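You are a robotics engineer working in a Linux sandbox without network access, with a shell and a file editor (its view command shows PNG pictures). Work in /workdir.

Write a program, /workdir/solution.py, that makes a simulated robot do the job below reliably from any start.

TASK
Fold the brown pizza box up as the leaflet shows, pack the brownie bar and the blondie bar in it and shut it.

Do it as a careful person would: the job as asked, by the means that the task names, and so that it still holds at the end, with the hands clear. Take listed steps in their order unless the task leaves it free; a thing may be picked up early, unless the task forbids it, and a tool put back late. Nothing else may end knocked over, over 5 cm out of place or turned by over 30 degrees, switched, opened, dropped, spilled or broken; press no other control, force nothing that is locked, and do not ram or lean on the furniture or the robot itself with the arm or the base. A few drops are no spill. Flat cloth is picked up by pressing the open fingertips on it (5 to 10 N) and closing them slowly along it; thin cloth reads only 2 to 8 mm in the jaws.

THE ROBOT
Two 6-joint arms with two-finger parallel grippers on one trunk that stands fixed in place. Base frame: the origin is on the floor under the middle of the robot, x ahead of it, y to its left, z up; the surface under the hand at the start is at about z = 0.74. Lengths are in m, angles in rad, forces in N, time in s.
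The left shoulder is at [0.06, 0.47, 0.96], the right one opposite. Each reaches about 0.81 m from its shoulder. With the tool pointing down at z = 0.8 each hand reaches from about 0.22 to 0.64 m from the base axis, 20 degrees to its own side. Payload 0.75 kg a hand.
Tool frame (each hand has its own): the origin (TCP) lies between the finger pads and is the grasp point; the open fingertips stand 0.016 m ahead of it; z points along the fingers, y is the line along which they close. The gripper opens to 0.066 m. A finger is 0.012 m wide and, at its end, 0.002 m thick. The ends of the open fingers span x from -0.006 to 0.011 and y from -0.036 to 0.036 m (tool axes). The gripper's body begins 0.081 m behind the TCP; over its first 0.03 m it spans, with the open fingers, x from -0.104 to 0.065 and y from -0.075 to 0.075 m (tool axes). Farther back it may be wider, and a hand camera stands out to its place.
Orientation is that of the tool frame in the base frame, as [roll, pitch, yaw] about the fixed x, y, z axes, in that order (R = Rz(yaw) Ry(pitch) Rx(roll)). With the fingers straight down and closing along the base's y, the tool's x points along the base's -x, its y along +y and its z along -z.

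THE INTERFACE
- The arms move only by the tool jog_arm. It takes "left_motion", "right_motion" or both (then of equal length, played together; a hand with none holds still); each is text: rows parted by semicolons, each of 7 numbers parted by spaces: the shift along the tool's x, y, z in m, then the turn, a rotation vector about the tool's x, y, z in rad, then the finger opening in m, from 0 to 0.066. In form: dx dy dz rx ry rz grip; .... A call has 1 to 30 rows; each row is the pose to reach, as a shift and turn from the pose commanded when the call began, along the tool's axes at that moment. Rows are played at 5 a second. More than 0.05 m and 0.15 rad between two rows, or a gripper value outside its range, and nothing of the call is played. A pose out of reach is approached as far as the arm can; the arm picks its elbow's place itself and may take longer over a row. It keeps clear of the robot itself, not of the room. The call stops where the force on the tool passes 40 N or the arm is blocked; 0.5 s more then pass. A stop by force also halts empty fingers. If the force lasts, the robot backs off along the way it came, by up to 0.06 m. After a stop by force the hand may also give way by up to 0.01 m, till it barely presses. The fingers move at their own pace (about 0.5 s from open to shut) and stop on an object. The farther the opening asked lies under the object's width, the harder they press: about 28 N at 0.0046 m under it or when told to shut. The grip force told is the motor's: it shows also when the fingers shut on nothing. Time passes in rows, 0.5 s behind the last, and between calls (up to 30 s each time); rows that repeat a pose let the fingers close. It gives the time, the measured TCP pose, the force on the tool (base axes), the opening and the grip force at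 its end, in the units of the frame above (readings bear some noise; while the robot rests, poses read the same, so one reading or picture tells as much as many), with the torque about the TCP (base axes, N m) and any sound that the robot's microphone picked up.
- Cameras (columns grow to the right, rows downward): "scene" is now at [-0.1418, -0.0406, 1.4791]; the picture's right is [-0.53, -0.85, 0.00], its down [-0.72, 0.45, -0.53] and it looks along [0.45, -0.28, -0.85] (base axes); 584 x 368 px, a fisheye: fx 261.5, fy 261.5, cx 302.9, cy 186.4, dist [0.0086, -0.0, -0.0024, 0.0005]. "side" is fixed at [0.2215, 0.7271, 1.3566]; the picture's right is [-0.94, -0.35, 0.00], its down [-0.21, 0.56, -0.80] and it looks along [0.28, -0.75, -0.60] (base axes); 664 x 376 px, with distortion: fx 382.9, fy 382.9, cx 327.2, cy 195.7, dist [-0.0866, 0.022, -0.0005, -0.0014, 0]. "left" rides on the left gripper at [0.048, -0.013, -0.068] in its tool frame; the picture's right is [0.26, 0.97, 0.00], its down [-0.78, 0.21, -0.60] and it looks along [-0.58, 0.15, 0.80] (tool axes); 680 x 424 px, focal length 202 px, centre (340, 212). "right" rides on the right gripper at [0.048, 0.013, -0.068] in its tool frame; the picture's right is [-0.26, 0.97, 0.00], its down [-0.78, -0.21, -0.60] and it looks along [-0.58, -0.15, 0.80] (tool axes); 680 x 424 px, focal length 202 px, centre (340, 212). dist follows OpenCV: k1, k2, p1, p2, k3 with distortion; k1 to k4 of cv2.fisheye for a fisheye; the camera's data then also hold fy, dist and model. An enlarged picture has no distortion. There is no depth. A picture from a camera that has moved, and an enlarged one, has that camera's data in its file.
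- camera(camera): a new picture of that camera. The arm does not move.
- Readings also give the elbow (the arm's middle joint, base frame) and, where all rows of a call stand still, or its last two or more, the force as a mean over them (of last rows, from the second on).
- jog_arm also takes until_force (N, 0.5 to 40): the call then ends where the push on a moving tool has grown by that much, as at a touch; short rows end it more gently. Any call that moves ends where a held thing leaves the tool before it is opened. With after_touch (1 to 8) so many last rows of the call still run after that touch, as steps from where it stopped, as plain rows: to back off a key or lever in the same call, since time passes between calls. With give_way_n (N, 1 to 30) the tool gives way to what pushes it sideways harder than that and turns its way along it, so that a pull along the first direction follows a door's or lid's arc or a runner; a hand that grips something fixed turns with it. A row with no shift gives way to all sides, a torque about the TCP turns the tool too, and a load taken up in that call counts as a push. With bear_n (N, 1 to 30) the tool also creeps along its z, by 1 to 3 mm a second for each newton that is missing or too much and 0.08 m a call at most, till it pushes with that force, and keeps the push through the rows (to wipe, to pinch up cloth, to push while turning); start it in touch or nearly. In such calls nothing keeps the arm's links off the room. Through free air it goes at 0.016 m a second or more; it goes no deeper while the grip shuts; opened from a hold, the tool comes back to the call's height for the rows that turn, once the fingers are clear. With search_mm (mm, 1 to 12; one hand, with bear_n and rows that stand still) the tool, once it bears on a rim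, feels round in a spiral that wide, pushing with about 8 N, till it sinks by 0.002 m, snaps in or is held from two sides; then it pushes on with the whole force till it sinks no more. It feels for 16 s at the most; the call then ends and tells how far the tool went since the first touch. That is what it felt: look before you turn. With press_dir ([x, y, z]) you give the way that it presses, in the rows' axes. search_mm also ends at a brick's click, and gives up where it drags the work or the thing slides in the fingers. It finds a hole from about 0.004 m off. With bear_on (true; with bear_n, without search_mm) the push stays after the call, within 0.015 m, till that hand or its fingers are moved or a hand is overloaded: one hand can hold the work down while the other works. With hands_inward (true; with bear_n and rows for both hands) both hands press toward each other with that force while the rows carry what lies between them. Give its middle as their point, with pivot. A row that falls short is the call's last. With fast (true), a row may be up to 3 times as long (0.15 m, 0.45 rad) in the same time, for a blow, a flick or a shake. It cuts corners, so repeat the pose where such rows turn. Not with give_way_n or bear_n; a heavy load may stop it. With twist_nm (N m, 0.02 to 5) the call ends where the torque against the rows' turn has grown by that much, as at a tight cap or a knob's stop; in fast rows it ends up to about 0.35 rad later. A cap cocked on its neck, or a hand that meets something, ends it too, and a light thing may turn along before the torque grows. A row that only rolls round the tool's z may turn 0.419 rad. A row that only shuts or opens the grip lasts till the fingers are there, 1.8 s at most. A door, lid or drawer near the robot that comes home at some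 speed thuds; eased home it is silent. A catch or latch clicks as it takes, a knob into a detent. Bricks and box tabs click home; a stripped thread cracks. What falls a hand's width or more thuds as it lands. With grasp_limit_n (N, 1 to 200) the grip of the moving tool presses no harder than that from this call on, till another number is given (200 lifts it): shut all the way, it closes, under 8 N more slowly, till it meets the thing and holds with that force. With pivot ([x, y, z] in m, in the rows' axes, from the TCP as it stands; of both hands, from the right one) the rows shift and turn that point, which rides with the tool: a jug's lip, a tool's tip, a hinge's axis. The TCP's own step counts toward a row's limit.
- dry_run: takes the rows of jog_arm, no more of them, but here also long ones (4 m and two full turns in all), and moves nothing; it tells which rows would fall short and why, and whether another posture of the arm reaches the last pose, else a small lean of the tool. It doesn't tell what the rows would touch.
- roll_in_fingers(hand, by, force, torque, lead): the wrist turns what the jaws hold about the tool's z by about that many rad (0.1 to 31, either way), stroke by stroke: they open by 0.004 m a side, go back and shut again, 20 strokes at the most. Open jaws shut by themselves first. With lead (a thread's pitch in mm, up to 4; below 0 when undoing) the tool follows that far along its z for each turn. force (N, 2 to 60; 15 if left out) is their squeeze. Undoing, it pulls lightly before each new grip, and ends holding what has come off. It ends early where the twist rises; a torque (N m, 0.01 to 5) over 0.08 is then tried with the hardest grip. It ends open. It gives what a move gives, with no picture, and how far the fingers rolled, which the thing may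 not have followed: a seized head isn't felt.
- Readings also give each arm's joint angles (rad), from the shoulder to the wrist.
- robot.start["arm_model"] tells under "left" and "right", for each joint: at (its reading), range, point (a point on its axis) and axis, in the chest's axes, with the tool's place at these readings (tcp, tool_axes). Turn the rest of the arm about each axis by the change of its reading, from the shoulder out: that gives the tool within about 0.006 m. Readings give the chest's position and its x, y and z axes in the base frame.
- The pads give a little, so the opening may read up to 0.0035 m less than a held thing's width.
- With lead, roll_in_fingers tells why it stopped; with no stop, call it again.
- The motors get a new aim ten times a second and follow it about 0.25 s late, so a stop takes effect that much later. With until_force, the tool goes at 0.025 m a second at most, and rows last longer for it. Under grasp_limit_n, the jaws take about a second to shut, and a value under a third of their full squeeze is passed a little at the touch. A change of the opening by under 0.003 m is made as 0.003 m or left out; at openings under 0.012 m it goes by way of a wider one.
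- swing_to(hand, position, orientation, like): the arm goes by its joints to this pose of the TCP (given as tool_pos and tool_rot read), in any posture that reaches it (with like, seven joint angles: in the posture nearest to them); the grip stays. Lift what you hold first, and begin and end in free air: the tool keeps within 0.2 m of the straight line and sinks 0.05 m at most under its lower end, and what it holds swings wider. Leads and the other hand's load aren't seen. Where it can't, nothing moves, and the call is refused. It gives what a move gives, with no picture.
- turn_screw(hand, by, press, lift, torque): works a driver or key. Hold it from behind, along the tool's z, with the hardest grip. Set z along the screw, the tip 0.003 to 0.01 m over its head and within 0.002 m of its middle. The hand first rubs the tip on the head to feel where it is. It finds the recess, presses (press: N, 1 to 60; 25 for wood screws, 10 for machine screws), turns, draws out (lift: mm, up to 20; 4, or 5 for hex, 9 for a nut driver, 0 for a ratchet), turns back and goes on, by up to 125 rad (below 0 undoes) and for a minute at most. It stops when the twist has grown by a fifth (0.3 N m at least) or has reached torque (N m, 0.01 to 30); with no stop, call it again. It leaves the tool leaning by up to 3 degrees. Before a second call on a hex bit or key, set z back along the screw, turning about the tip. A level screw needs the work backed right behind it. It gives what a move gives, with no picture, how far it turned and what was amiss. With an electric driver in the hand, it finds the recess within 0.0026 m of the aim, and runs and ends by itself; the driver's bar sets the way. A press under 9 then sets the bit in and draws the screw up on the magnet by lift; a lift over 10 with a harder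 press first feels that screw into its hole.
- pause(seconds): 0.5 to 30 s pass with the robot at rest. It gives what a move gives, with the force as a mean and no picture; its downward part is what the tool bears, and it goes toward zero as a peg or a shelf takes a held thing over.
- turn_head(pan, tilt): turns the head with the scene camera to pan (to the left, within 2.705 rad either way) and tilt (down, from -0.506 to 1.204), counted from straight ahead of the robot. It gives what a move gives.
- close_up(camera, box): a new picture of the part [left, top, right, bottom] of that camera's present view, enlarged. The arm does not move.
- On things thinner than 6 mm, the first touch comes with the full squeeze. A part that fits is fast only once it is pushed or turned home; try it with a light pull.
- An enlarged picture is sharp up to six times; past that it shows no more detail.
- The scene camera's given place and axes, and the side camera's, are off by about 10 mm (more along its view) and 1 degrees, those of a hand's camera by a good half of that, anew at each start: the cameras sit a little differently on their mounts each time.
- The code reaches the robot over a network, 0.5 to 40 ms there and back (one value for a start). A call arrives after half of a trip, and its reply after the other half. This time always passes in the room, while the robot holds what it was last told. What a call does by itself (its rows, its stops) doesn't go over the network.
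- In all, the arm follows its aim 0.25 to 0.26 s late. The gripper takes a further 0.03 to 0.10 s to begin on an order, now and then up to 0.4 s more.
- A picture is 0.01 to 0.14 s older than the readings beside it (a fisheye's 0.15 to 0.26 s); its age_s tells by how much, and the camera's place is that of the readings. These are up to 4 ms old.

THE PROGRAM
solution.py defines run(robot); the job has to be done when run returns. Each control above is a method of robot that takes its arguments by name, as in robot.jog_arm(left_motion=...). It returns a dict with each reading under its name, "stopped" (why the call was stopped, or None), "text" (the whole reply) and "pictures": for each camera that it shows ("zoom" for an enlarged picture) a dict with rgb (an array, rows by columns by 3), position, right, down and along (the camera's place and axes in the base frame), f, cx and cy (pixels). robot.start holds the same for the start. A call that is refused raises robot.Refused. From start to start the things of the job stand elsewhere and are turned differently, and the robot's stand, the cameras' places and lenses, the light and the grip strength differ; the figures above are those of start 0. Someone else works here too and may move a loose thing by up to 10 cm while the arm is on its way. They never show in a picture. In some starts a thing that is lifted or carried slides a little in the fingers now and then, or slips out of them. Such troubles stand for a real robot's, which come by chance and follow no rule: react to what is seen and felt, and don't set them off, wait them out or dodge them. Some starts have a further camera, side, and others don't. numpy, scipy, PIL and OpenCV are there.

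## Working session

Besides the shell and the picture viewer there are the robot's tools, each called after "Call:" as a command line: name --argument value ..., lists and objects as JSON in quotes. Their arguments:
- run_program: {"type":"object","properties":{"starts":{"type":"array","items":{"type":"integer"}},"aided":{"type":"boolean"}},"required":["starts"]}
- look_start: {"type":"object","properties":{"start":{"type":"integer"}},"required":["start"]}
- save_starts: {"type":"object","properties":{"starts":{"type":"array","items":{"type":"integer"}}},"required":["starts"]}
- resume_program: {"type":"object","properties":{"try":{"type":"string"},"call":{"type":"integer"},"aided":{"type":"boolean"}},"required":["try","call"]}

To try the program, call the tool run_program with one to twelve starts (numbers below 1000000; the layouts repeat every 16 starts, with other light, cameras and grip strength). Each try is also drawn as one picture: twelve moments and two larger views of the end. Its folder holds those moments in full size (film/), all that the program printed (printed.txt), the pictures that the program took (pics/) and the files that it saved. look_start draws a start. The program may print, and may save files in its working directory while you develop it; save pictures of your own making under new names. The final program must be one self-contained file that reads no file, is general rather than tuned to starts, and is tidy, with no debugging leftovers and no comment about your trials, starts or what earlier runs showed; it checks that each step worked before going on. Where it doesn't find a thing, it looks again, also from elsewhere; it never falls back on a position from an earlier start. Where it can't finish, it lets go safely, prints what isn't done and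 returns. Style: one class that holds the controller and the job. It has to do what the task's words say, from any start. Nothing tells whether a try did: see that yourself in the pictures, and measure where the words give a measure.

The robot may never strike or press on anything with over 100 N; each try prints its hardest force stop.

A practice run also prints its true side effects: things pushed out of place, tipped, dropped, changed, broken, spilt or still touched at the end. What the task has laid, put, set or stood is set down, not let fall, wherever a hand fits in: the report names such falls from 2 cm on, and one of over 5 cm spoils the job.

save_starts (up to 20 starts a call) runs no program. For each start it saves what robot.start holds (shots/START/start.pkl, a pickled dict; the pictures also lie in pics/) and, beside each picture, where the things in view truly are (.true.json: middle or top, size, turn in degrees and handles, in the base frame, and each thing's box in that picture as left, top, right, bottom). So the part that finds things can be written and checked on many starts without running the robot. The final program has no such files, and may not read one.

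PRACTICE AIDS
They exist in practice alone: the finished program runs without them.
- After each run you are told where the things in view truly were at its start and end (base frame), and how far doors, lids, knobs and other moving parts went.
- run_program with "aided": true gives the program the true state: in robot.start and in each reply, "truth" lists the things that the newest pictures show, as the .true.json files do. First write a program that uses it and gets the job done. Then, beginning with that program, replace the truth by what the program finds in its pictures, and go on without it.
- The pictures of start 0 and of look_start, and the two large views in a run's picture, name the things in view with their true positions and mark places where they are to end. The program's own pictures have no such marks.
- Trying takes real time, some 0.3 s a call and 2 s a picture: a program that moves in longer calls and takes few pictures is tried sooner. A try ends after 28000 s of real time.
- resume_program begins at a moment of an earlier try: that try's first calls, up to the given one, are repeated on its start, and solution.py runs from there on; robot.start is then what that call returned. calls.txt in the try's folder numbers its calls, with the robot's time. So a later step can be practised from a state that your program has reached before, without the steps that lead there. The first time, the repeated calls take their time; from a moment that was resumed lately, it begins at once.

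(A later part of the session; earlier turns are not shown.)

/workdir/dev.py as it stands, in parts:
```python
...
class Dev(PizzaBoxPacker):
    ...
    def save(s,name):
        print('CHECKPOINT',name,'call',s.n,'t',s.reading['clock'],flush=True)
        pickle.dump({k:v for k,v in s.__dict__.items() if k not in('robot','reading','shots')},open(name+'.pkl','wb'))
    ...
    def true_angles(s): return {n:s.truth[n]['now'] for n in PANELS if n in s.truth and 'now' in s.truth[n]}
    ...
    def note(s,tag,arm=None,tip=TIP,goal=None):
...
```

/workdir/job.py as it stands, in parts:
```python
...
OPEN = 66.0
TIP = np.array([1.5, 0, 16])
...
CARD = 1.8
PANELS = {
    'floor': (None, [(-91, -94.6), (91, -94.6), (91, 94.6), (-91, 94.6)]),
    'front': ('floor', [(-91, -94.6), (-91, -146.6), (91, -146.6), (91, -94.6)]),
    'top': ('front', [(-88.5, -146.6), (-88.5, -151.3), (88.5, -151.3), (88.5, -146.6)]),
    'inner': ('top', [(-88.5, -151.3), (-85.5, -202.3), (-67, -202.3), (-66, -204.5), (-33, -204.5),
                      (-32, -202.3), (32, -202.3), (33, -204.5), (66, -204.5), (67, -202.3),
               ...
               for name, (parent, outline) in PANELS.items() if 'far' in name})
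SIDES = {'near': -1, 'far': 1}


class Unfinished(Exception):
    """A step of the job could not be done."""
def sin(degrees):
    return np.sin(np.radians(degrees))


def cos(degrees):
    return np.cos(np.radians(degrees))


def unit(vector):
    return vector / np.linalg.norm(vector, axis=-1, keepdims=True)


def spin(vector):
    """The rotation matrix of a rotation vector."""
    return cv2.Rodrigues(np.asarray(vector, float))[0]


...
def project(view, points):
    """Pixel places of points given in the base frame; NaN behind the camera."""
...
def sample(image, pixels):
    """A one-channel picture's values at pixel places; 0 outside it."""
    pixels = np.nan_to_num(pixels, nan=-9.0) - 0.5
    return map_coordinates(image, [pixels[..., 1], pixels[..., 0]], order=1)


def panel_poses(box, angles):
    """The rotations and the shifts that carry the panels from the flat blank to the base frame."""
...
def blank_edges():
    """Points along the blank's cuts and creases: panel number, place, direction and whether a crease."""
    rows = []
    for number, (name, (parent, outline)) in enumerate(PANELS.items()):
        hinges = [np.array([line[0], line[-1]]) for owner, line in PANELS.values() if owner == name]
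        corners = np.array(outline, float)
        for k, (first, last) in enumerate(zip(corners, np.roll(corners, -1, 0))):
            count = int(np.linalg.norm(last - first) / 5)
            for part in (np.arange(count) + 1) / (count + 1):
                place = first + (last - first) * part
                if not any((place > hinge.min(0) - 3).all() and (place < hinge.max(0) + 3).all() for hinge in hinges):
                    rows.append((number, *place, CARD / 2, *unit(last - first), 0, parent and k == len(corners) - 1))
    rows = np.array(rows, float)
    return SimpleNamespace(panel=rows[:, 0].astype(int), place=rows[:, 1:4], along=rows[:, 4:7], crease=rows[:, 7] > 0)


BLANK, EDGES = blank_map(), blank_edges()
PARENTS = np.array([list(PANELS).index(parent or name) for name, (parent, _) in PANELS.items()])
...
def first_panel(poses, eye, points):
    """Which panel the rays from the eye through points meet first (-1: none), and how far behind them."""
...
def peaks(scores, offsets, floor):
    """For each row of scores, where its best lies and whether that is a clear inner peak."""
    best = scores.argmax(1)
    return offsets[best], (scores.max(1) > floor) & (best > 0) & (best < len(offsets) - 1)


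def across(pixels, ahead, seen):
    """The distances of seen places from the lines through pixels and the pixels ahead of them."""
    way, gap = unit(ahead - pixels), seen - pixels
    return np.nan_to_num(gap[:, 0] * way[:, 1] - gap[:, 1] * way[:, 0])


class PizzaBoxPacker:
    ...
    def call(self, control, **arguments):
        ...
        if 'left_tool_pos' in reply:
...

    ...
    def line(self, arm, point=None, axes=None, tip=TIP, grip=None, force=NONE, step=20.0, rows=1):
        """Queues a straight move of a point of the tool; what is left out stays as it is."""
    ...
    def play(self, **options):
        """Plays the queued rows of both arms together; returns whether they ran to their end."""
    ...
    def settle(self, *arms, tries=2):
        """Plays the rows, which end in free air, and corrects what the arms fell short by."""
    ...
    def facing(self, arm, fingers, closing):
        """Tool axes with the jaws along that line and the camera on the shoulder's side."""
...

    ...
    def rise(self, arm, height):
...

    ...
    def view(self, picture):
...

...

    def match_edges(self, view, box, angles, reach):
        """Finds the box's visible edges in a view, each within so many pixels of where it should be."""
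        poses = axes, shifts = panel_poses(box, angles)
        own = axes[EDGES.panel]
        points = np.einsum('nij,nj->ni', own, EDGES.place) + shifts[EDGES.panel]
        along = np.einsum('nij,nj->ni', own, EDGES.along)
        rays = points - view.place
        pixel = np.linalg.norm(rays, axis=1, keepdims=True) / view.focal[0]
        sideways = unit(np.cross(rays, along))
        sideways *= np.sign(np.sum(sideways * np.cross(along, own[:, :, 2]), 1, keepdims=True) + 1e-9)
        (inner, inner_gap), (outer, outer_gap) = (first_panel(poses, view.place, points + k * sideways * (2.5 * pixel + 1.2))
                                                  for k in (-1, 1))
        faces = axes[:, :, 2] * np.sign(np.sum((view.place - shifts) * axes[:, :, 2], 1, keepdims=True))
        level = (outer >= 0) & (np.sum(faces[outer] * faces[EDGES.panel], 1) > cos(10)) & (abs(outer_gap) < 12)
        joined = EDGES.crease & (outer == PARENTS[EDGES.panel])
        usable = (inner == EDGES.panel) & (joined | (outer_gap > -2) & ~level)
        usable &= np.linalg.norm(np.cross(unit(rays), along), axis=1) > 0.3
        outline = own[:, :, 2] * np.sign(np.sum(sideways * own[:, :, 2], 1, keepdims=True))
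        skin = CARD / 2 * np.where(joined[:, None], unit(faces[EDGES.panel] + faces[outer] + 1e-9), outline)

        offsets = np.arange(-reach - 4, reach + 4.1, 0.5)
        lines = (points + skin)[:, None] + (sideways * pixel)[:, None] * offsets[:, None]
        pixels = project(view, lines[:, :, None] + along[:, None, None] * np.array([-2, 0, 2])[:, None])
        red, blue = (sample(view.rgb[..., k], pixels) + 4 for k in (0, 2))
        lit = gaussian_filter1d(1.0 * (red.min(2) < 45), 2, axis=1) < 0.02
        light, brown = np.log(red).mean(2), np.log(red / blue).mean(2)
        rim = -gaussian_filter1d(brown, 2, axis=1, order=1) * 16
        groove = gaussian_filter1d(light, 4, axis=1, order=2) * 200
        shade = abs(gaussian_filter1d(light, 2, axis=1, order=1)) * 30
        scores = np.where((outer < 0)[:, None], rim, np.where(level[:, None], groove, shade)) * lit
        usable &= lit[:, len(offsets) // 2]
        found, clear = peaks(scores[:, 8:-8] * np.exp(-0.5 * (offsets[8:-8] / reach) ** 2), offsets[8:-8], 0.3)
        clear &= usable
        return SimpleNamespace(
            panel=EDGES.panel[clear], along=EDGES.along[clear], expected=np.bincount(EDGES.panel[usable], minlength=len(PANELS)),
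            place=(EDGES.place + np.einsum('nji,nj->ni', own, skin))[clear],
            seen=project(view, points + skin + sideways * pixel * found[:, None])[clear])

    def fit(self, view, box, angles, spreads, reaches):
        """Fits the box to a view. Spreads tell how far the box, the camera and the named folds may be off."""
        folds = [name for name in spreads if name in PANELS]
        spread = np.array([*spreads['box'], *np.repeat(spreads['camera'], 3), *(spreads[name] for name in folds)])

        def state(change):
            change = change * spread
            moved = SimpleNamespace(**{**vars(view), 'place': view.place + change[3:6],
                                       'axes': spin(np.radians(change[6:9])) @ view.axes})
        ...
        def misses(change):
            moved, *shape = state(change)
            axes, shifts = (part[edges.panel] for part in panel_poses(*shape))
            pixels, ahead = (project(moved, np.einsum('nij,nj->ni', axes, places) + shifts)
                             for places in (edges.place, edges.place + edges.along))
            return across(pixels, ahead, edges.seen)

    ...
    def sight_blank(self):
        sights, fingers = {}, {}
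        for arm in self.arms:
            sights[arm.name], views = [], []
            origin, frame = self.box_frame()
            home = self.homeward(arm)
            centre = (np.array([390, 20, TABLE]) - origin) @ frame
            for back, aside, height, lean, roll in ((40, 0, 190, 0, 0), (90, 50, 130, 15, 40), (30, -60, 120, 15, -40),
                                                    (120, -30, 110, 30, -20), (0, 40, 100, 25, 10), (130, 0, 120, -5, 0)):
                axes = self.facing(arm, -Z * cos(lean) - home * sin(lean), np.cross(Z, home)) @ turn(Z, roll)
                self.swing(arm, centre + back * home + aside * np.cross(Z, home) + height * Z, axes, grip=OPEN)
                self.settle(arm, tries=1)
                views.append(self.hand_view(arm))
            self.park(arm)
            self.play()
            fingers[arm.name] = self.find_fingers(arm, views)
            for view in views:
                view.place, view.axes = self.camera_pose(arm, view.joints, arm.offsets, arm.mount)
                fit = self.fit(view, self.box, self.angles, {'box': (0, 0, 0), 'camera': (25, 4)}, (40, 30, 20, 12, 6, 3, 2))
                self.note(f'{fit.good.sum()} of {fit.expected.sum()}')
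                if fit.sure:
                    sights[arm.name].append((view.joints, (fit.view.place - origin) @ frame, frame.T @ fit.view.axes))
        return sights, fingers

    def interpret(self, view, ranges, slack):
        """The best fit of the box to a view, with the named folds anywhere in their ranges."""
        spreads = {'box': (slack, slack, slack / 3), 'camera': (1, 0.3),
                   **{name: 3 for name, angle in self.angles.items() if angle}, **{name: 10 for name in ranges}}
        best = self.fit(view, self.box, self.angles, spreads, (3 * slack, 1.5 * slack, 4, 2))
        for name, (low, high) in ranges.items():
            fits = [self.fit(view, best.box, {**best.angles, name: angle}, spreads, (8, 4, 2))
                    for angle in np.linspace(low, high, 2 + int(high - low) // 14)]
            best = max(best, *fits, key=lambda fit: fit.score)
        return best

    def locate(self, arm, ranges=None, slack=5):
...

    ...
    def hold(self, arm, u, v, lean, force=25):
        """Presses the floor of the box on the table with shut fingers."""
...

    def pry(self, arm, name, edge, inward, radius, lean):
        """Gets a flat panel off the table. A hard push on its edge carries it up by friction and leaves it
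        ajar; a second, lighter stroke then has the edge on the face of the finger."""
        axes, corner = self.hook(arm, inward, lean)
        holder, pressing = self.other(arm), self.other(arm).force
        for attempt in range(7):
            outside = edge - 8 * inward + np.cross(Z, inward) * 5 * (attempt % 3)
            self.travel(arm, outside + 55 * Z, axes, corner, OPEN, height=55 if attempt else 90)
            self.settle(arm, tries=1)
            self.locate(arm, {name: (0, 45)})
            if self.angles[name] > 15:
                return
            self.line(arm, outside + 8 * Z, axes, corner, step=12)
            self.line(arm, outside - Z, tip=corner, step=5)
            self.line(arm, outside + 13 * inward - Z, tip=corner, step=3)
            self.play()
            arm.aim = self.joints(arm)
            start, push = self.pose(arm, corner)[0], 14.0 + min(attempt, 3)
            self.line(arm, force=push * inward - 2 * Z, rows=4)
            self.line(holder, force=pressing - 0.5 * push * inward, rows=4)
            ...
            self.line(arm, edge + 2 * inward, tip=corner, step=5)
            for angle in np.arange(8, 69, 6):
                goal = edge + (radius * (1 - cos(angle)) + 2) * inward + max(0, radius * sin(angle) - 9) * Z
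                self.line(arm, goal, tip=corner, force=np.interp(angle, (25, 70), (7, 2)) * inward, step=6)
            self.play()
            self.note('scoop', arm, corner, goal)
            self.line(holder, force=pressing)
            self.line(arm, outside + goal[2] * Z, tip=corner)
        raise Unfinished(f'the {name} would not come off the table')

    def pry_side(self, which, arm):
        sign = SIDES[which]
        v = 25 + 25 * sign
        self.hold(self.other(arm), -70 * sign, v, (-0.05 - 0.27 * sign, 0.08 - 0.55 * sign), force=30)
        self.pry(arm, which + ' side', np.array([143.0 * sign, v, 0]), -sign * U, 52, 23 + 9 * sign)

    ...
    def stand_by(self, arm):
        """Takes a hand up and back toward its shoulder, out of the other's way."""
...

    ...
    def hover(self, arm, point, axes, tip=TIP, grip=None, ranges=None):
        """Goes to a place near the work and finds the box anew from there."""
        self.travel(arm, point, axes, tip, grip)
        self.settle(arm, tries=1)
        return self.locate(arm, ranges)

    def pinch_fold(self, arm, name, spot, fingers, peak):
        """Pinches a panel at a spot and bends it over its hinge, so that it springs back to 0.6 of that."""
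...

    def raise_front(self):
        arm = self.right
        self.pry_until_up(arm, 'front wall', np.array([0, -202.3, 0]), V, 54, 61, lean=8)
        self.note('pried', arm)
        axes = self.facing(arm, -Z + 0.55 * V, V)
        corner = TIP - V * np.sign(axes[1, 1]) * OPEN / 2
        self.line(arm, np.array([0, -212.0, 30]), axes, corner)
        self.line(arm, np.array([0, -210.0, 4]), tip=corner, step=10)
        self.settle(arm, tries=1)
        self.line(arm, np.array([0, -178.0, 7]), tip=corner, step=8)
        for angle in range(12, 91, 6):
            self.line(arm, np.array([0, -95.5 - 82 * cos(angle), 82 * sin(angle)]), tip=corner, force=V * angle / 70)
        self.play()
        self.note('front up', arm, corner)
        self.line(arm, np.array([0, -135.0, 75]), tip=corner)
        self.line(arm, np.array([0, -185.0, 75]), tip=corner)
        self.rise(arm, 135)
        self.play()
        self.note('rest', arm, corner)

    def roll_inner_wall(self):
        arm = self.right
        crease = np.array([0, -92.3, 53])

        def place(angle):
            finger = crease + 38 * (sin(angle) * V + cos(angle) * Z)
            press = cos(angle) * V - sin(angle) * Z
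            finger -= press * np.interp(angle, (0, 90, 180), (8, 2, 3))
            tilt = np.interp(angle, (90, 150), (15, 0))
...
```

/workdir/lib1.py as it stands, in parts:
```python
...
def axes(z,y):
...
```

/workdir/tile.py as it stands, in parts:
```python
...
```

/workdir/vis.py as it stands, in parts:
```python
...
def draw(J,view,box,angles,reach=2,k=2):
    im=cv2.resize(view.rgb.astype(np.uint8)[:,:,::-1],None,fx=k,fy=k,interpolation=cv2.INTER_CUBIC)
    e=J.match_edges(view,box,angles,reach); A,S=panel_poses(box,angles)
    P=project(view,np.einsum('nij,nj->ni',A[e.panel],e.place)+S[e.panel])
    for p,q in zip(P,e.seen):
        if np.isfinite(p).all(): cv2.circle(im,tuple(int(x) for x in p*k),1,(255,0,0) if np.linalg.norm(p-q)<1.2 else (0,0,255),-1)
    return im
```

View /workdir/tmp/a.png

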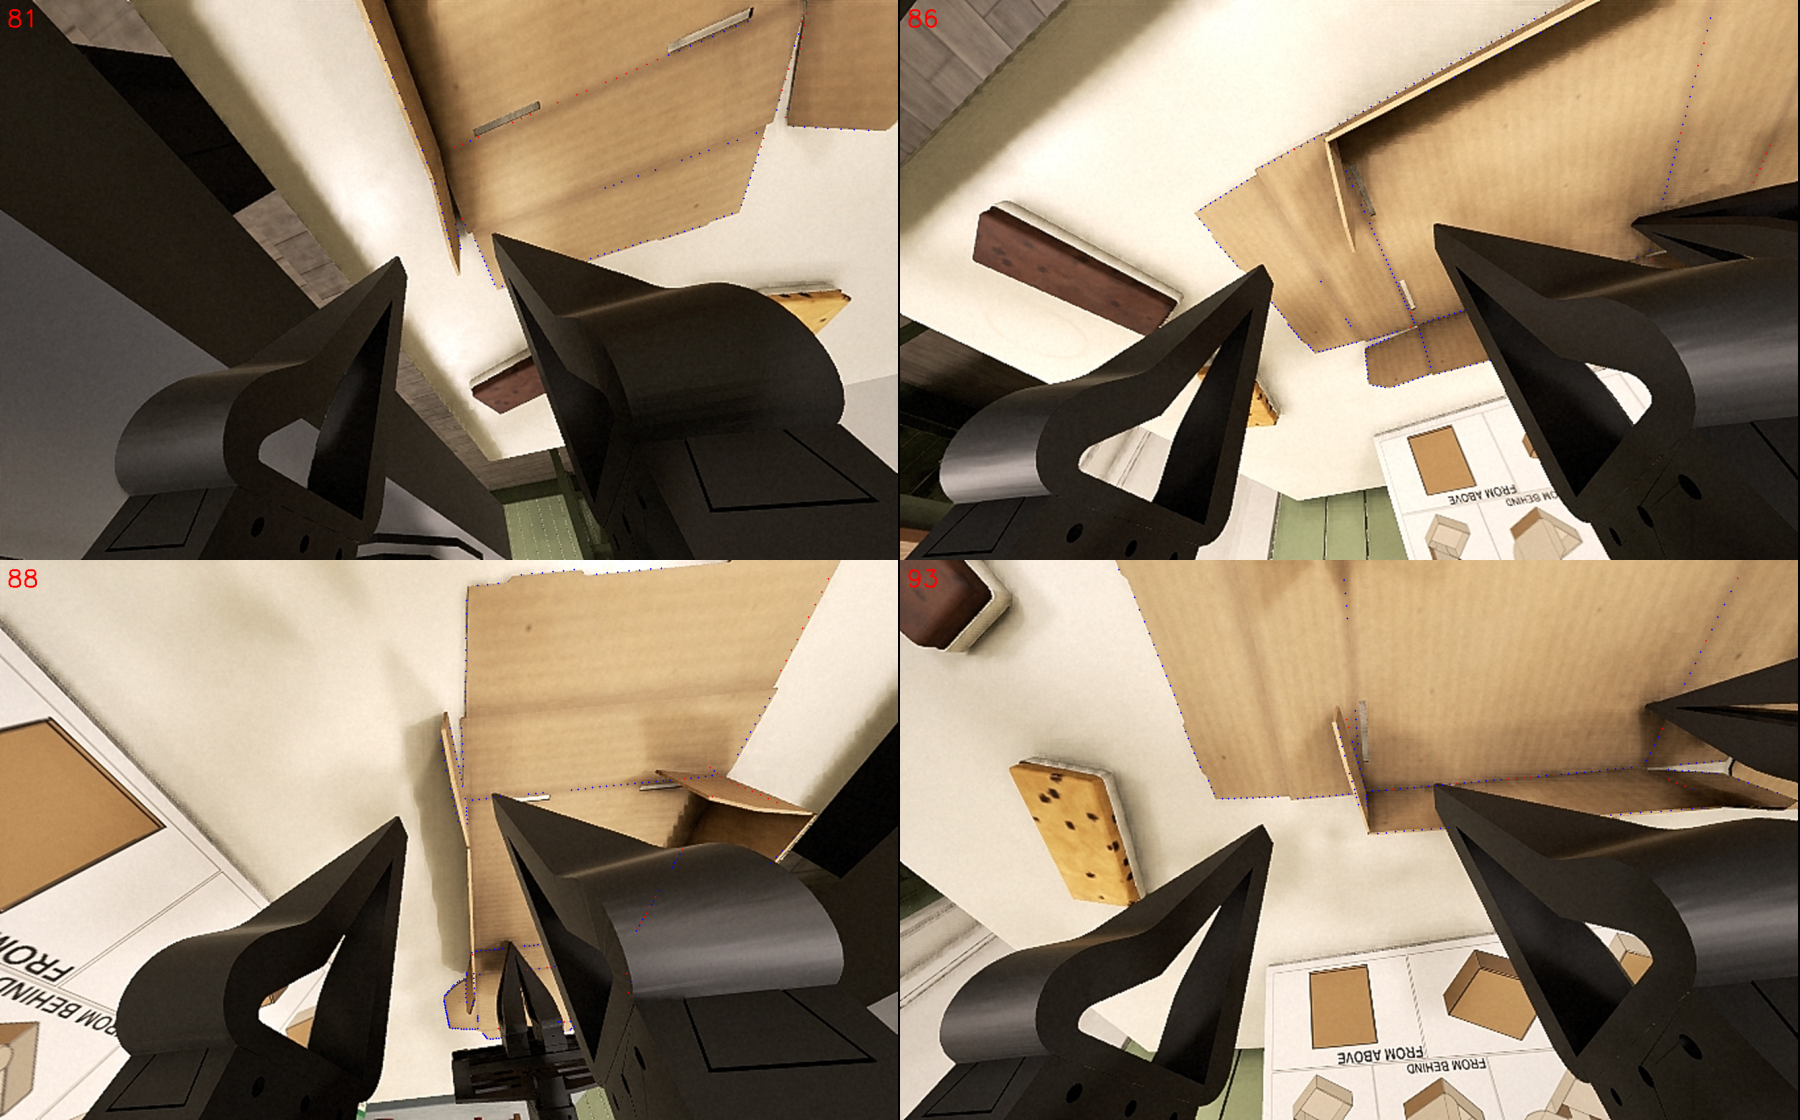

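```bash
cd /workdir && python3 - <<'E'
s=open('job.py').read()
a=s.index("    def match_edges(self"); b=s.index("    def fit(self")
s=s[:a]+'''    def match_edges(self, view, box, angles, reach):
        """Finds the box's visible edges in a view, each within so many steps of where it should be.

        A step is a pixel, or 0.9 mm if that is more. An edge shows as a change of colour against the
        table, as a dark groove where it is a flat crease, as a light line where it is cut and faces up,
        and otherwise as a change of shade.
        """
        poses = axes, shifts = panel_poses(box, angles)
        own = axes[EDGES.panel]
        points = np.einsum('nij,nj->ni', own, EDGES.place) + shifts[EDGES.panel]
        along, normal = np.einsum('nij,nj->ni', own, EDGES.along), own[:, :, 2]
        outward, rays = np.cross(along, normal), unit(points - view.place)
        pixel = np.linalg.norm(points - view.place, axis=1) / view.focal[0]
        step = np.maximum(pixel, 0.9)[:, None]
        sideways = unit(np.cross(rays, along))
        sideways *= np.sign(dot(sideways, outward) + 1e-9)[:, None]
        (inner, inner_gap), (outer, outer_gap) = (first_panel(poses, view.place, points + k * sideways * (2.5 * step + 1))
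                                                  for k in (-1, 1))
        faces = axes[:, :, 2] * np.sign(dot(view.place - shifts, axes[:, :, 2]))[:, None]
        level = (outer >= 0) & (dot(faces[outer], faces[EDGES.panel]) > cos(10)) & (abs(outer_gap) < 12)
        joined = EDGES.crease & (outer == PARENTS[EDGES.panel])
        topmost = ~EDGES.crease & (outward[:, 2] > 0.6) & (dot(outward, rays) < -0.6) & (inner >= 0) & (outer_gap > -2)
        topmost &= (inner == EDGES.panel) | (inner_gap > 0)
        usable = topmost | (inner == EDGES.panel) & (joined | (outer_gap > -2) & ~level)
        usable &= np.linalg.norm(np.cross(rays, along), axis=1) > 0.3
        topmost &= outer >= 0
        skin = CARD / 2 * np.where(joined[:, None], unit(faces[EDGES.panel] + faces[outer] + 1e-9),
                                   normal * (np.sign(dot(sideways, normal)) * ~topmost)[:, None])

        offsets = np.arange(-reach - 4, reach + 4.1, 0.5)
        lines = (points + skin)[:, None] + (sideways * step)[:, None] * offsets[:, None]
        pixels = project(view, lines[:, :, None] + along[:, None, None] * np.linspace(-2, 2, 5)[:, None])
        red, blue = (sample(view.rgb[..., k], pixels) + 4 for k in (0, 2))
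        lit = gaussian_filter1d(1.0 * (red.min(2) < 45), 2, axis=1) < 0.02
        light, brown = np.log(red).mean(2), np.log(red / blue).mean(2)

        def slope(profile, width):
            return gaussian_filter1d(profile, width, axis=1, order=1, mode='nearest')

        scores = np.select([kind[:, None] for kind in (outer < 0, topmost, level)],
                           [-16 * slope(brown, 2), -50 * slope(slope(light, 1.5), 1.5), 250 * slope(slope(light, 3), 3)],
                           30 * abs(slope(light, 2))) * lit
        usable &= lit[:, len(offsets) // 2]
        found, clear = peaks(scores[:, 8:-8] * np.exp(-0.5 * (offsets[8:-8] / reach) ** 2), offsets[8:-8], 0.3)
        clear &= usable
        return SimpleNamespace(
            panel=EDGES.panel[clear], along=EDGES.along[clear], scale=(pixel / step[:, 0])[clear],
            expected=np.bincount(EDGES.panel[usable], minlength=len(PANELS)),
            place=(EDGES.place + np.einsum('nji,nj->ni', own, skin))[clear],
            seen=project(view, points + skin + sideways * step * found[:, None])[clear])

'''+s[b:]
s=s.replace("return across(pixels, ahead, edges.seen)","return across(pixels, ahead, edges.seen) * edges.scale")
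s=s.replace("def spin(vector):","""def dot(first, second):
    return np.sum(first * second, -1)


def spin(vector):""")
s=s.replace("""        hinges = [np.array([line[0], line[-1]]) for owner, line in PANELS.values() if owner == name]
""","""        hinges = [np.array([line[0], line[-1]]) for owner, line in PANELS.values() if owner == name] + SLOTS
""")
s=s.replace("SIDES = {'near': -1, 'far': 1}\n","SLOTS = [np.array([(31.5 * k, -89), (68.5 * k, -92.5)]) for k in (-1, 1)]\nSIDES = {'near': -1, 'far': 1}\n")
s=s.replace("""                if not any((place > hinge.min(0) - 3).all() and (place < hinge.max(0) + 3).all() for hinge in hinges):""","""                if not any((place > hinge.min(0) - 3).all() and (place < hinge.max(0) + 3).all() for hinge in hinges):""")
open('job.py','w').write(s)
s=open('vis.py').read()
s=s.replace("for p,q in zip(P,e.seen):","for p,q,sc in zip(P,e.seen,e.scale):").replace("np.linalg.norm(p-q)<1.2","np.linalg.norm(p-q)*sc<1.2").replace(",1,(255,0,0)",",2,(255,0,0)")
open('vis.py','w').write(s)
E
python3 ev.py 026; python3 ev.py 027 81 86 88 93
```

```text
44 right 275/339 True [-4.4  1.1  0.1] NS:-0±0.8/0 0.8s
49 right 285/348 True [-5.   1.9  0.1] NS:34±0.4/34 0.7s
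54 left 151/173 True [-3.3  2.8  0.3] FS:3±1.0/0 0.7s
59 left 186/206 True [-4.3  2.3  0.5] FS:33±1.0/33 0.7s
68 left 178/218 True [-3.7  2.8  0.4] FS:85±0.3/86 FFE:-4±1.1/-9 FBE:-11±1.0/-9 1.5s
78 right 315/366 True [-3.7  1.5  0.9] NS:88±0.4/86 NFE:-9±2.3/-9 NBE:0±0.9/-8 1.6s
83 right 47/498 False [10.7  0.  -0.7] back:0±0.0/8 lid:0±0.0/3 FFE:-4±3.0/-9 FBE:-9±3.0/-3 FW:0±0.0/3 NS:89±7.0/94 NFE:84±5.1/9 NBE:1±3.0/-8 1.2s
88 right 95/524 False [42.8 10.  10.2] FS:89±1.5/73 FFE:73±7.5/-7 FBE:-9±3.0/-6 NFE:-7±3.0/2 NBE:0±1.4/-8 1.2s
81 right 116/174 True [-2.3  4.5  0.3] FFE:-6±0.8/-9 NS:89±0.4/86 NBE:1±3.0/-8 0.2s
86 right 215/307 True [-6.4  3.2  0.9] NFE:78±0.5/77 NBE:1±3.0/-8 0.6s
88 right 193/420 False [-4.6  0.4  0.8] NS:88±0.8/86 NFE:54±0.7/77 NBE:1±3.0/-8 0.2s
93 right 162/228 True [-5.4  3.2 -0.2] FFE:78±0.4/78 NFE:54±3.0/77 NBE:1±3.0/-8 0.6s
```

View /workdir/tmp/a.png

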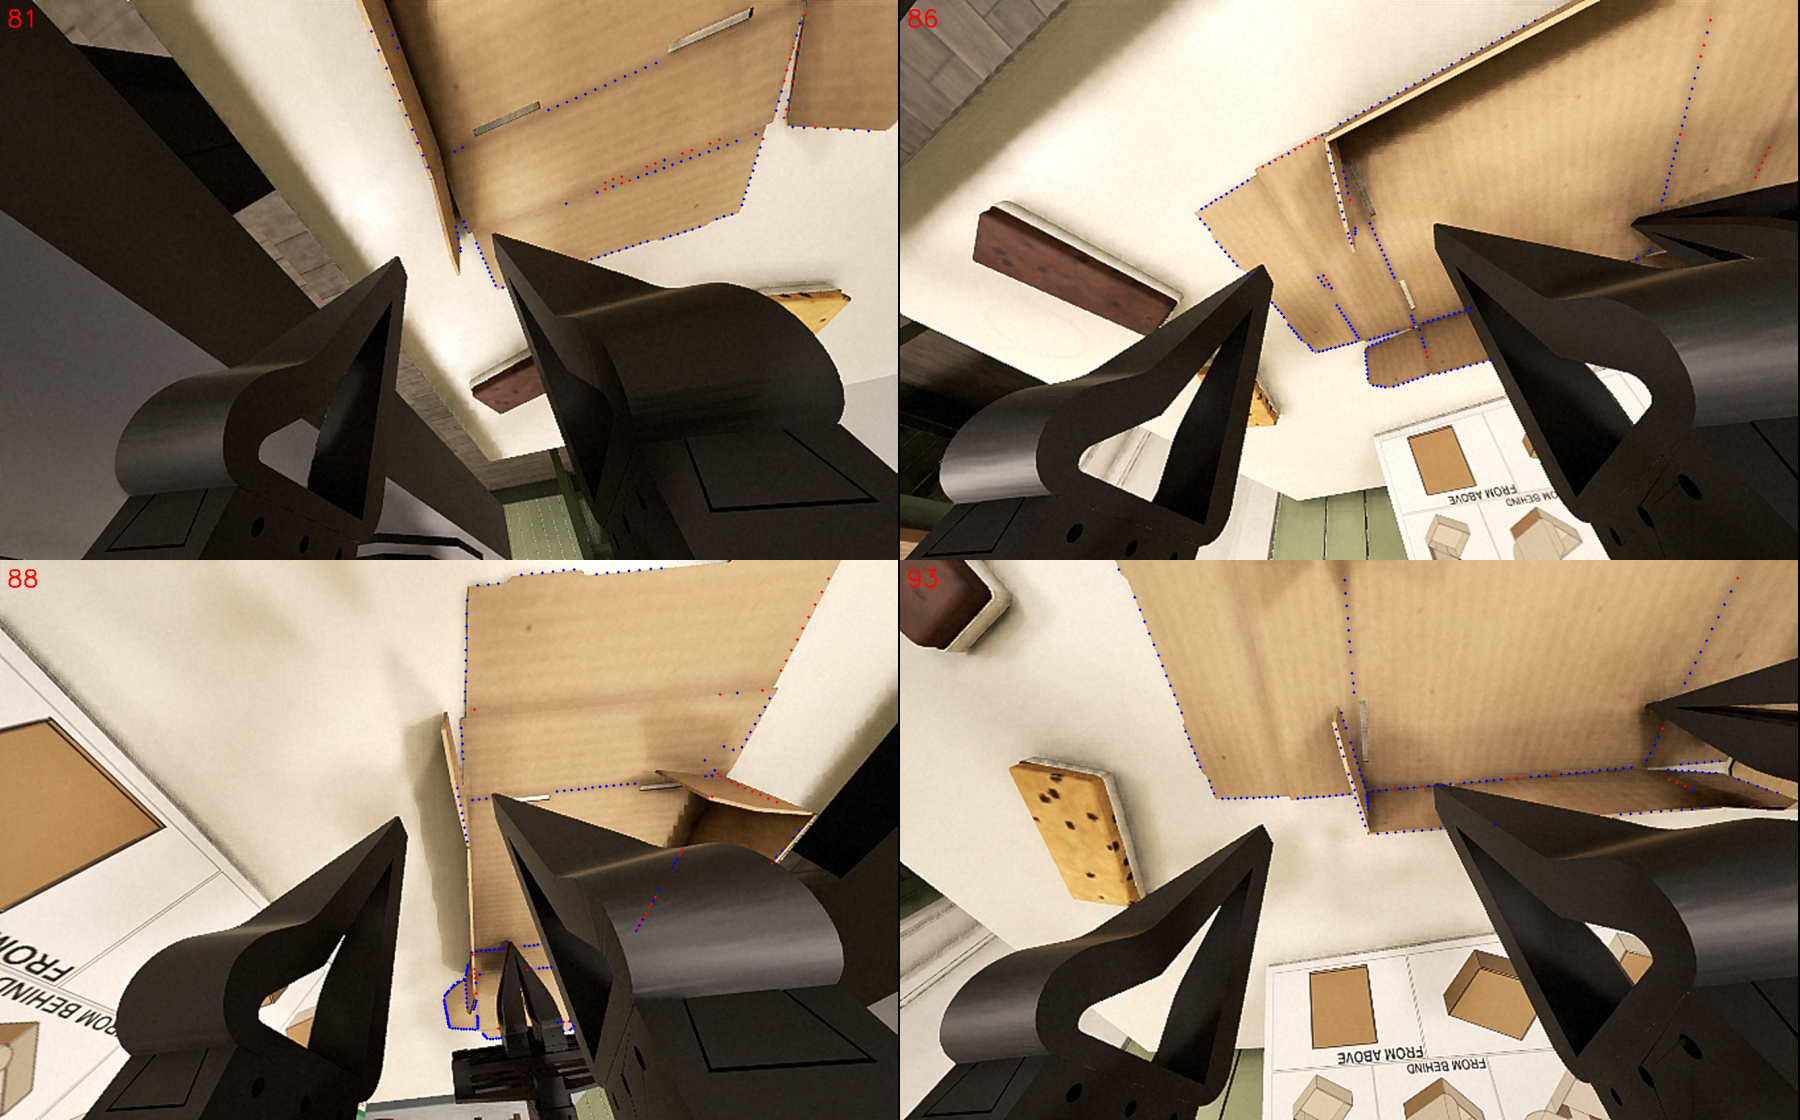

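```bash
cd /workdir
python3 - <<'E'
s=open('job.py').read()
s=s.replace("""        topmost = ~EDGES.crease & (outward[:, 2] > 0.6) & (dot(outward, rays) < -0.6) & (inner >= 0) & (outer_gap > -2)
        topmost &= (inner == EDGES.panel) | (inner_gap > 0)
""","""        topmost = ~EDGES.crease & (outward[:, 2] > 0.6) & (dot(outward, rays) < -0.6) & (outer_gap > -2)
        topmost &= (inner == EDGES.panel) | (inner_gap > 0) & ((inner >= 0) | (outer < 0))
""")
s=s.replace("""        lit = gaussian_filter1d(1.0 * (red.min(2) < 45), 2, axis=1) < 0.02
""","""        hand = (red < 40) | (red < 135) & (red < 1.15 * blue)
        lit = gaussian_filter1d(1.0 * hand.any(2), 2, axis=1) < 0.02
""")
s=s.replace("'camera': (1, 0.3),","'camera': (2, 0.4),")
s=s.replace("""        if fit.sure:
            self.box, self.angles = fit.box, fit.angles
        return fit""","""        if fit.sure:
            moved = fit.view.place - view.place + 100 * (fit.view.axes - view.axes)[:, 2]
            self.box, self.angles = fit.box - (*moved[:2], 0), fit.angles
        return fit""")
s=s.replace("def pry(self, arm, name, edge, inward, radius, lean):","def pry(self, arm, ranges, edge, inward, radius, lean):")
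s=s.replace("""            self.locate(arm, {name: (0, 45)})
            if self.angles[name] > 15:
""","""            self.locate(arm, ranges)
            if sum(self.angles[name] for name in ranges) > 15:
""")
s=s.replace("raise Unfinished(f'the {name} would not come off the table')","raise Unfinished('a panel would not come off the table')")
s=s.replace("self.pry(arm, which + ' side', np","self.pry(arm, {which + ' side': (0, 45)}, np")
a=s.index("    def raise_front(self"); b=s.index("    def roll_inner_wall(self")
s=s[:a]+'''    def raise_front(self):
        arm = self.right
        self.hold(self.left, 15, 70, (-0.05, 0.55))
        self.pry(arm, {'inner': (0, 40), 'front': (0, 25), 'top': (0, 20)}, np.array([15, -202.3, 0]), V, 54, 8)
        self.save('pried')
        axes = self.facing(arm, -Z + 0.55 * V, V)
        corner = TIP - V * np.sign(axes[1, 1]) * OPEN / 2
        self.line(arm, np.array([0, -215.0, 50]), axes, corner)
        self.line(arm, np.array([0, -212.0, 5]), tip=corner, step=10)
        self.line(arm, np.array([0, -178.0, 7]), tip=corner, step=8)
        for angle in range(12, 91, 6):
            self.line(arm, np.array([0, -95.5 - 72 * cos(angle), 72 * sin(angle)]), tip=corner, force=V * angle / 70)
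            if angle % 30 == 0:
                self.play()
                self.note(f'front {angle}', arm, corner)
        self.settle(arm, tries=1)
        self.call('pause', seconds=3)
        self.note('front up', arm, corner)
        self.line(arm, np.array([0, -135.0, 65]), tip=corner)
        self.line(arm, np.array([0, -185.0, 65]), tip=corner)
        self.rise(arm, 125)
        self.settle(arm, tries=1)
        self.locate(arm, {'front': (35, 65), 'inner': (0, 40), 'top': (0, 20)})

'''+s[b:]
open('job.py','w').write(s)
E
python3 ev.py 027
cat > solution.py <<'E'
import sys; sys.path.insert(0,'/workdir')
from dev import *
def run(robot):
    J=Dev(robot,'027_start4/ears'); J.angles.update(J.true_angles())
    J.stand_by(J.right)
    J.raise_front()
    J.save('front')
    J.roll_inner_wall()
    J.save('rolled')
E
python3 mock.py 4
```

```text
81 right 117/180 True [-2.8  3.   0.4] FFE:-6±0.7/-9 NS:89±0.6/86 NBE:1±3.0/-8 0.2s
86 right 224/346 True [-6.1  2.8  0.9] NFE:77±0.5/77 NBE:1±3.0/-8 0.6s
88 right 200/403 False [-5.   0.6  0.7] NFE:55±0.7/77 NBE:1±1.4/-8 0.2s
93 right 164/252 True [-5.5  3.1 -0.2] FFE:78±0.4/78 NFE:54±3.0/77 NBE:1±3.0/-8 0.5s
time 57 calls 26
```

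Call:
resume_program --try "027_start4" --call 93 --aided true

```text
start 4: the program ran to its end; ended at 289 s after 26 calls; force stops 0; side effects: bake box is still touched; picture: runs/028_start4/film.png
truly, at the start (base frame, m): brown pizza box middle [0.343, -0.025, 0.741], turned -17.0 degrees; brownie bar middle [0.293, -0.313, 0.75], turned 20.0 degrees; brown pizza box inside top [0.343, -0.024, 0.742], turned -17.0 degrees; blondie bar middle [0.483, -0.318, 0.75], turned -19.0 degrees; brown pizza box left side middle [0.231, 0.009, 0.741], turned to 0.0 degrees (shut 90.0, open 0.0); brown pizza box front wall middle [0.308, -0.14, 0.741], turned to -0.0 degrees (shut 90.0, open 0.0); brown pizza box left front ear middle [0.196, -0.107, 0.741], turned to -0.0 degrees (shut 90.0, open 0.0); brown pizza box wall top middle [0.3, -0.168, 0.741], turned to -0.0 degrees (shut 90.0, open 0.0); brown pizza box back wall middle [0.378, 0.091, 0.741], turned to -0.0 degrees (shut 90.0, open 0.0); brown pizza box left back ear middle [0.266, 0.124, 0.741], turned to 0.0 degrees (shut 90.0, open 0.0); brown pizza box inner wall middle [0.291, -0.194, 0.741], turned to -0.0 degrees (shut 90.0, open 0.0); brown pizza box right side middle [0.455, -0.059, 0.741], turned to 0.0 degrees (shut 90.0, open 0.0); brown pizza box right front ear middle [0.419, -0.175, 0.741], turned to -0.0 degrees (shut 90.0, open 0.0); brown pizza box right back ear middle [0.489, 0.056, 0.741], turned to 0.0 degrees (shut 90.0, open 0.0); brown pizza box lid middle [0.412, 0.203, 0.741], turned to 0.0 degrees (shut 90.0, open 0.0); brown pizza box left lid wing middle [0.309, 0.238, 0.741], turned to 0.0 degrees (shut 90.0, open 0.0)
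truly, at the end (base frame, m): brown pizza box middle [0.38, 0.0, 0.741], turned -1.0 degrees; brownie bar middle [0.293, -0.313, 0.75], turned 20.0 degrees; brown pizza box inside top [0.38, 0.001, 0.742], turned -1.0 degrees; blondie bar middle [0.483, -0.318, 0.75], turned -19.0 degrees; brown pizza box inner wall middle [0.377, -0.107, 0.8], turned to 70.6 degrees (shut 90.0, open 0.0); brown pizza box back wall middle [0.383, 0.121, 0.741], turned to 0.4 degrees (shut 90.0, open 0.0); brown pizza box wall top middle [0.377, -0.128, 0.784], turned to 26.3 degrees (shut 90.0, open 0.0); brown pizza box front wall middle [0.377, -0.111, 0.761], turned to 50.9 degrees (shut 90.0, open 0.0); brown pizza box right back ear middle [0.48, 0.117, 0.766], turned to -8.6 degrees (shut 90.0, open 0.0); brown pizza box right front ear middle [0.441, -0.096, 0.769], turned to 84.4 degrees (shut 90.0, open 0.0); brown pizza box left front ear middle [0.313, -0.093, 0.769], turned to 84.3 degrees (shut 90.0, open 0.0); brown pizza box right side middle [0.473, -0.002, 0.767], turned to 85.7 degrees (shut 90.0, open 0.0); brown pizza box left back ear middle [0.285, 0.122, 0.766], turned to -8.4 degrees (shut 90.0, open 0.0); brown pizza box left side middle [0.287, 0.002, 0.767], turned to 85.5 degrees (shut 90.0, open 0.0); brown pizza box lid middle [0.385, 0.238, 0.741], turned to -0.4 degrees (shut 90.0, open 0.0); brown pizza box right lid wing middle [0.494, 0.239, 0.741], turned to 0.2 degrees (shut 90.0, open 0.0)
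truly, parts that move: brown pizza box left side turns from 90 (shut) to 0 (open) degrees: 0 at the start, 0 to 88 on the way, 85.5 at the end; brown pizza box front wall turns from 90 (shut) to 0 (open) degrees: -0 at the start, -0 to 91.6 on the way, 50.9 at the end; brown pizza box left front ear turns from 90 (shut) to 0 (open) degrees: -0 at the start, -8.6 to 134.6 on the way, 84.3 at the end; brown pizza box wall top turns from 90 (shut) to 0 (open) degrees: -0 at the start, -0.5 to 54.5 on the way, 26.3 at the end; brown pizza box back wall turns from 90 (shut) to 0 (open) degrees: -0 at the start, -0 to 0.5 on the way, 0.4 at the end; brown pizza box left back ear turns from 90 (shut) to 0 (open) degrees: 0 at the start, -8.5 to 0 on the way, -8.4 at the end; brown pizza box inner wall turns from 90 (shut) to 0 (open) degrees: -0 at the start, -0.5 to 125 on the way, 70.6 at the end; brown pizza box right side turns from 90 (shut) to 0 (open) degrees: 0 at the start, 0 to 88 on the way, 85.7 at the end
  fit#98 122/177  dbox [-0.8  3.9 -0.3] true-fit [-6.6  2.4  0.8] top:10/0 inner:-10/-0
lift err [-14.1  28.3   4.7] FS=86 FFE=78 FBE=-9 NS=86 NFE=77 NBE=-8 BOX [-6.7  2.8  0.8]
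scoop err [ 0.1 -0.   0.7] top=13 inner=61 FFE=81
  fit#103 129/179  dbox [-0.7  0.5 -0. ] true-fit [-6.   3.4  0.7] top:10/1 inner:18/27
CHECKPOINT pried call 103 t 253.2
front 30 [  -0.1 -161.5   35.1] front=14 top=5 inner=37 FFE=78
front 60 [  -0.4 -135.4   61.5] front=39 top=9 inner=48 FS=83 NS=83
front 90 [ -0.5 -97.9  71.1] front=67 top=12 inner=58 FS=80 FFE=84 NS=80 NFE=84
front up [ -0.2 -97.2  71. ] 
  fit#110 296/345  dbox [-1.3  0.2  0.1] true-fit [-4.9  3.5  0.6] front:37/35 top:-1/1 inner:32/31 FS:80/80 FFE:78/78 FW:-4/0 NS:79/80 NFE:80/77
CHECKPOINT front call 110 t 268.5
roll 0 [ -1.4 -99.9  89.1] front=69 top=5 inner=41 FS=78 NS=78 BOX [-4.9  3.5  0.6]
roll 30 [ -1.3 -85.7  84.5] front=81 top=7 inner=47 FFE=87 NFE=87
roll 60 [ -0.9 -75.9  69.4] front=88 top=10 inner=60 FFE=92 NFE=92
roll 90 [ -0.2 -72.5  54.5] front=92 inner=77 FS=81 FFE=97 NS=81 NFE=98
roll 120 [  0.2 -72.6  51. ] inner=87
roll 150 [  2.3 -80.   38.8] top=12 inner=116 FS=86 FFE=91 NS=86 NFE=91
pinch [  3.6 -91.8  18.7] top=54 inner=125 FS=88 NS=88
rest [  1.3 -94.   88.1] front=51 top=26 inner=71 FS=86 FFE=84 NS=86 NFE=84
CHECKPOINT rolled call 119 t 289.4
```

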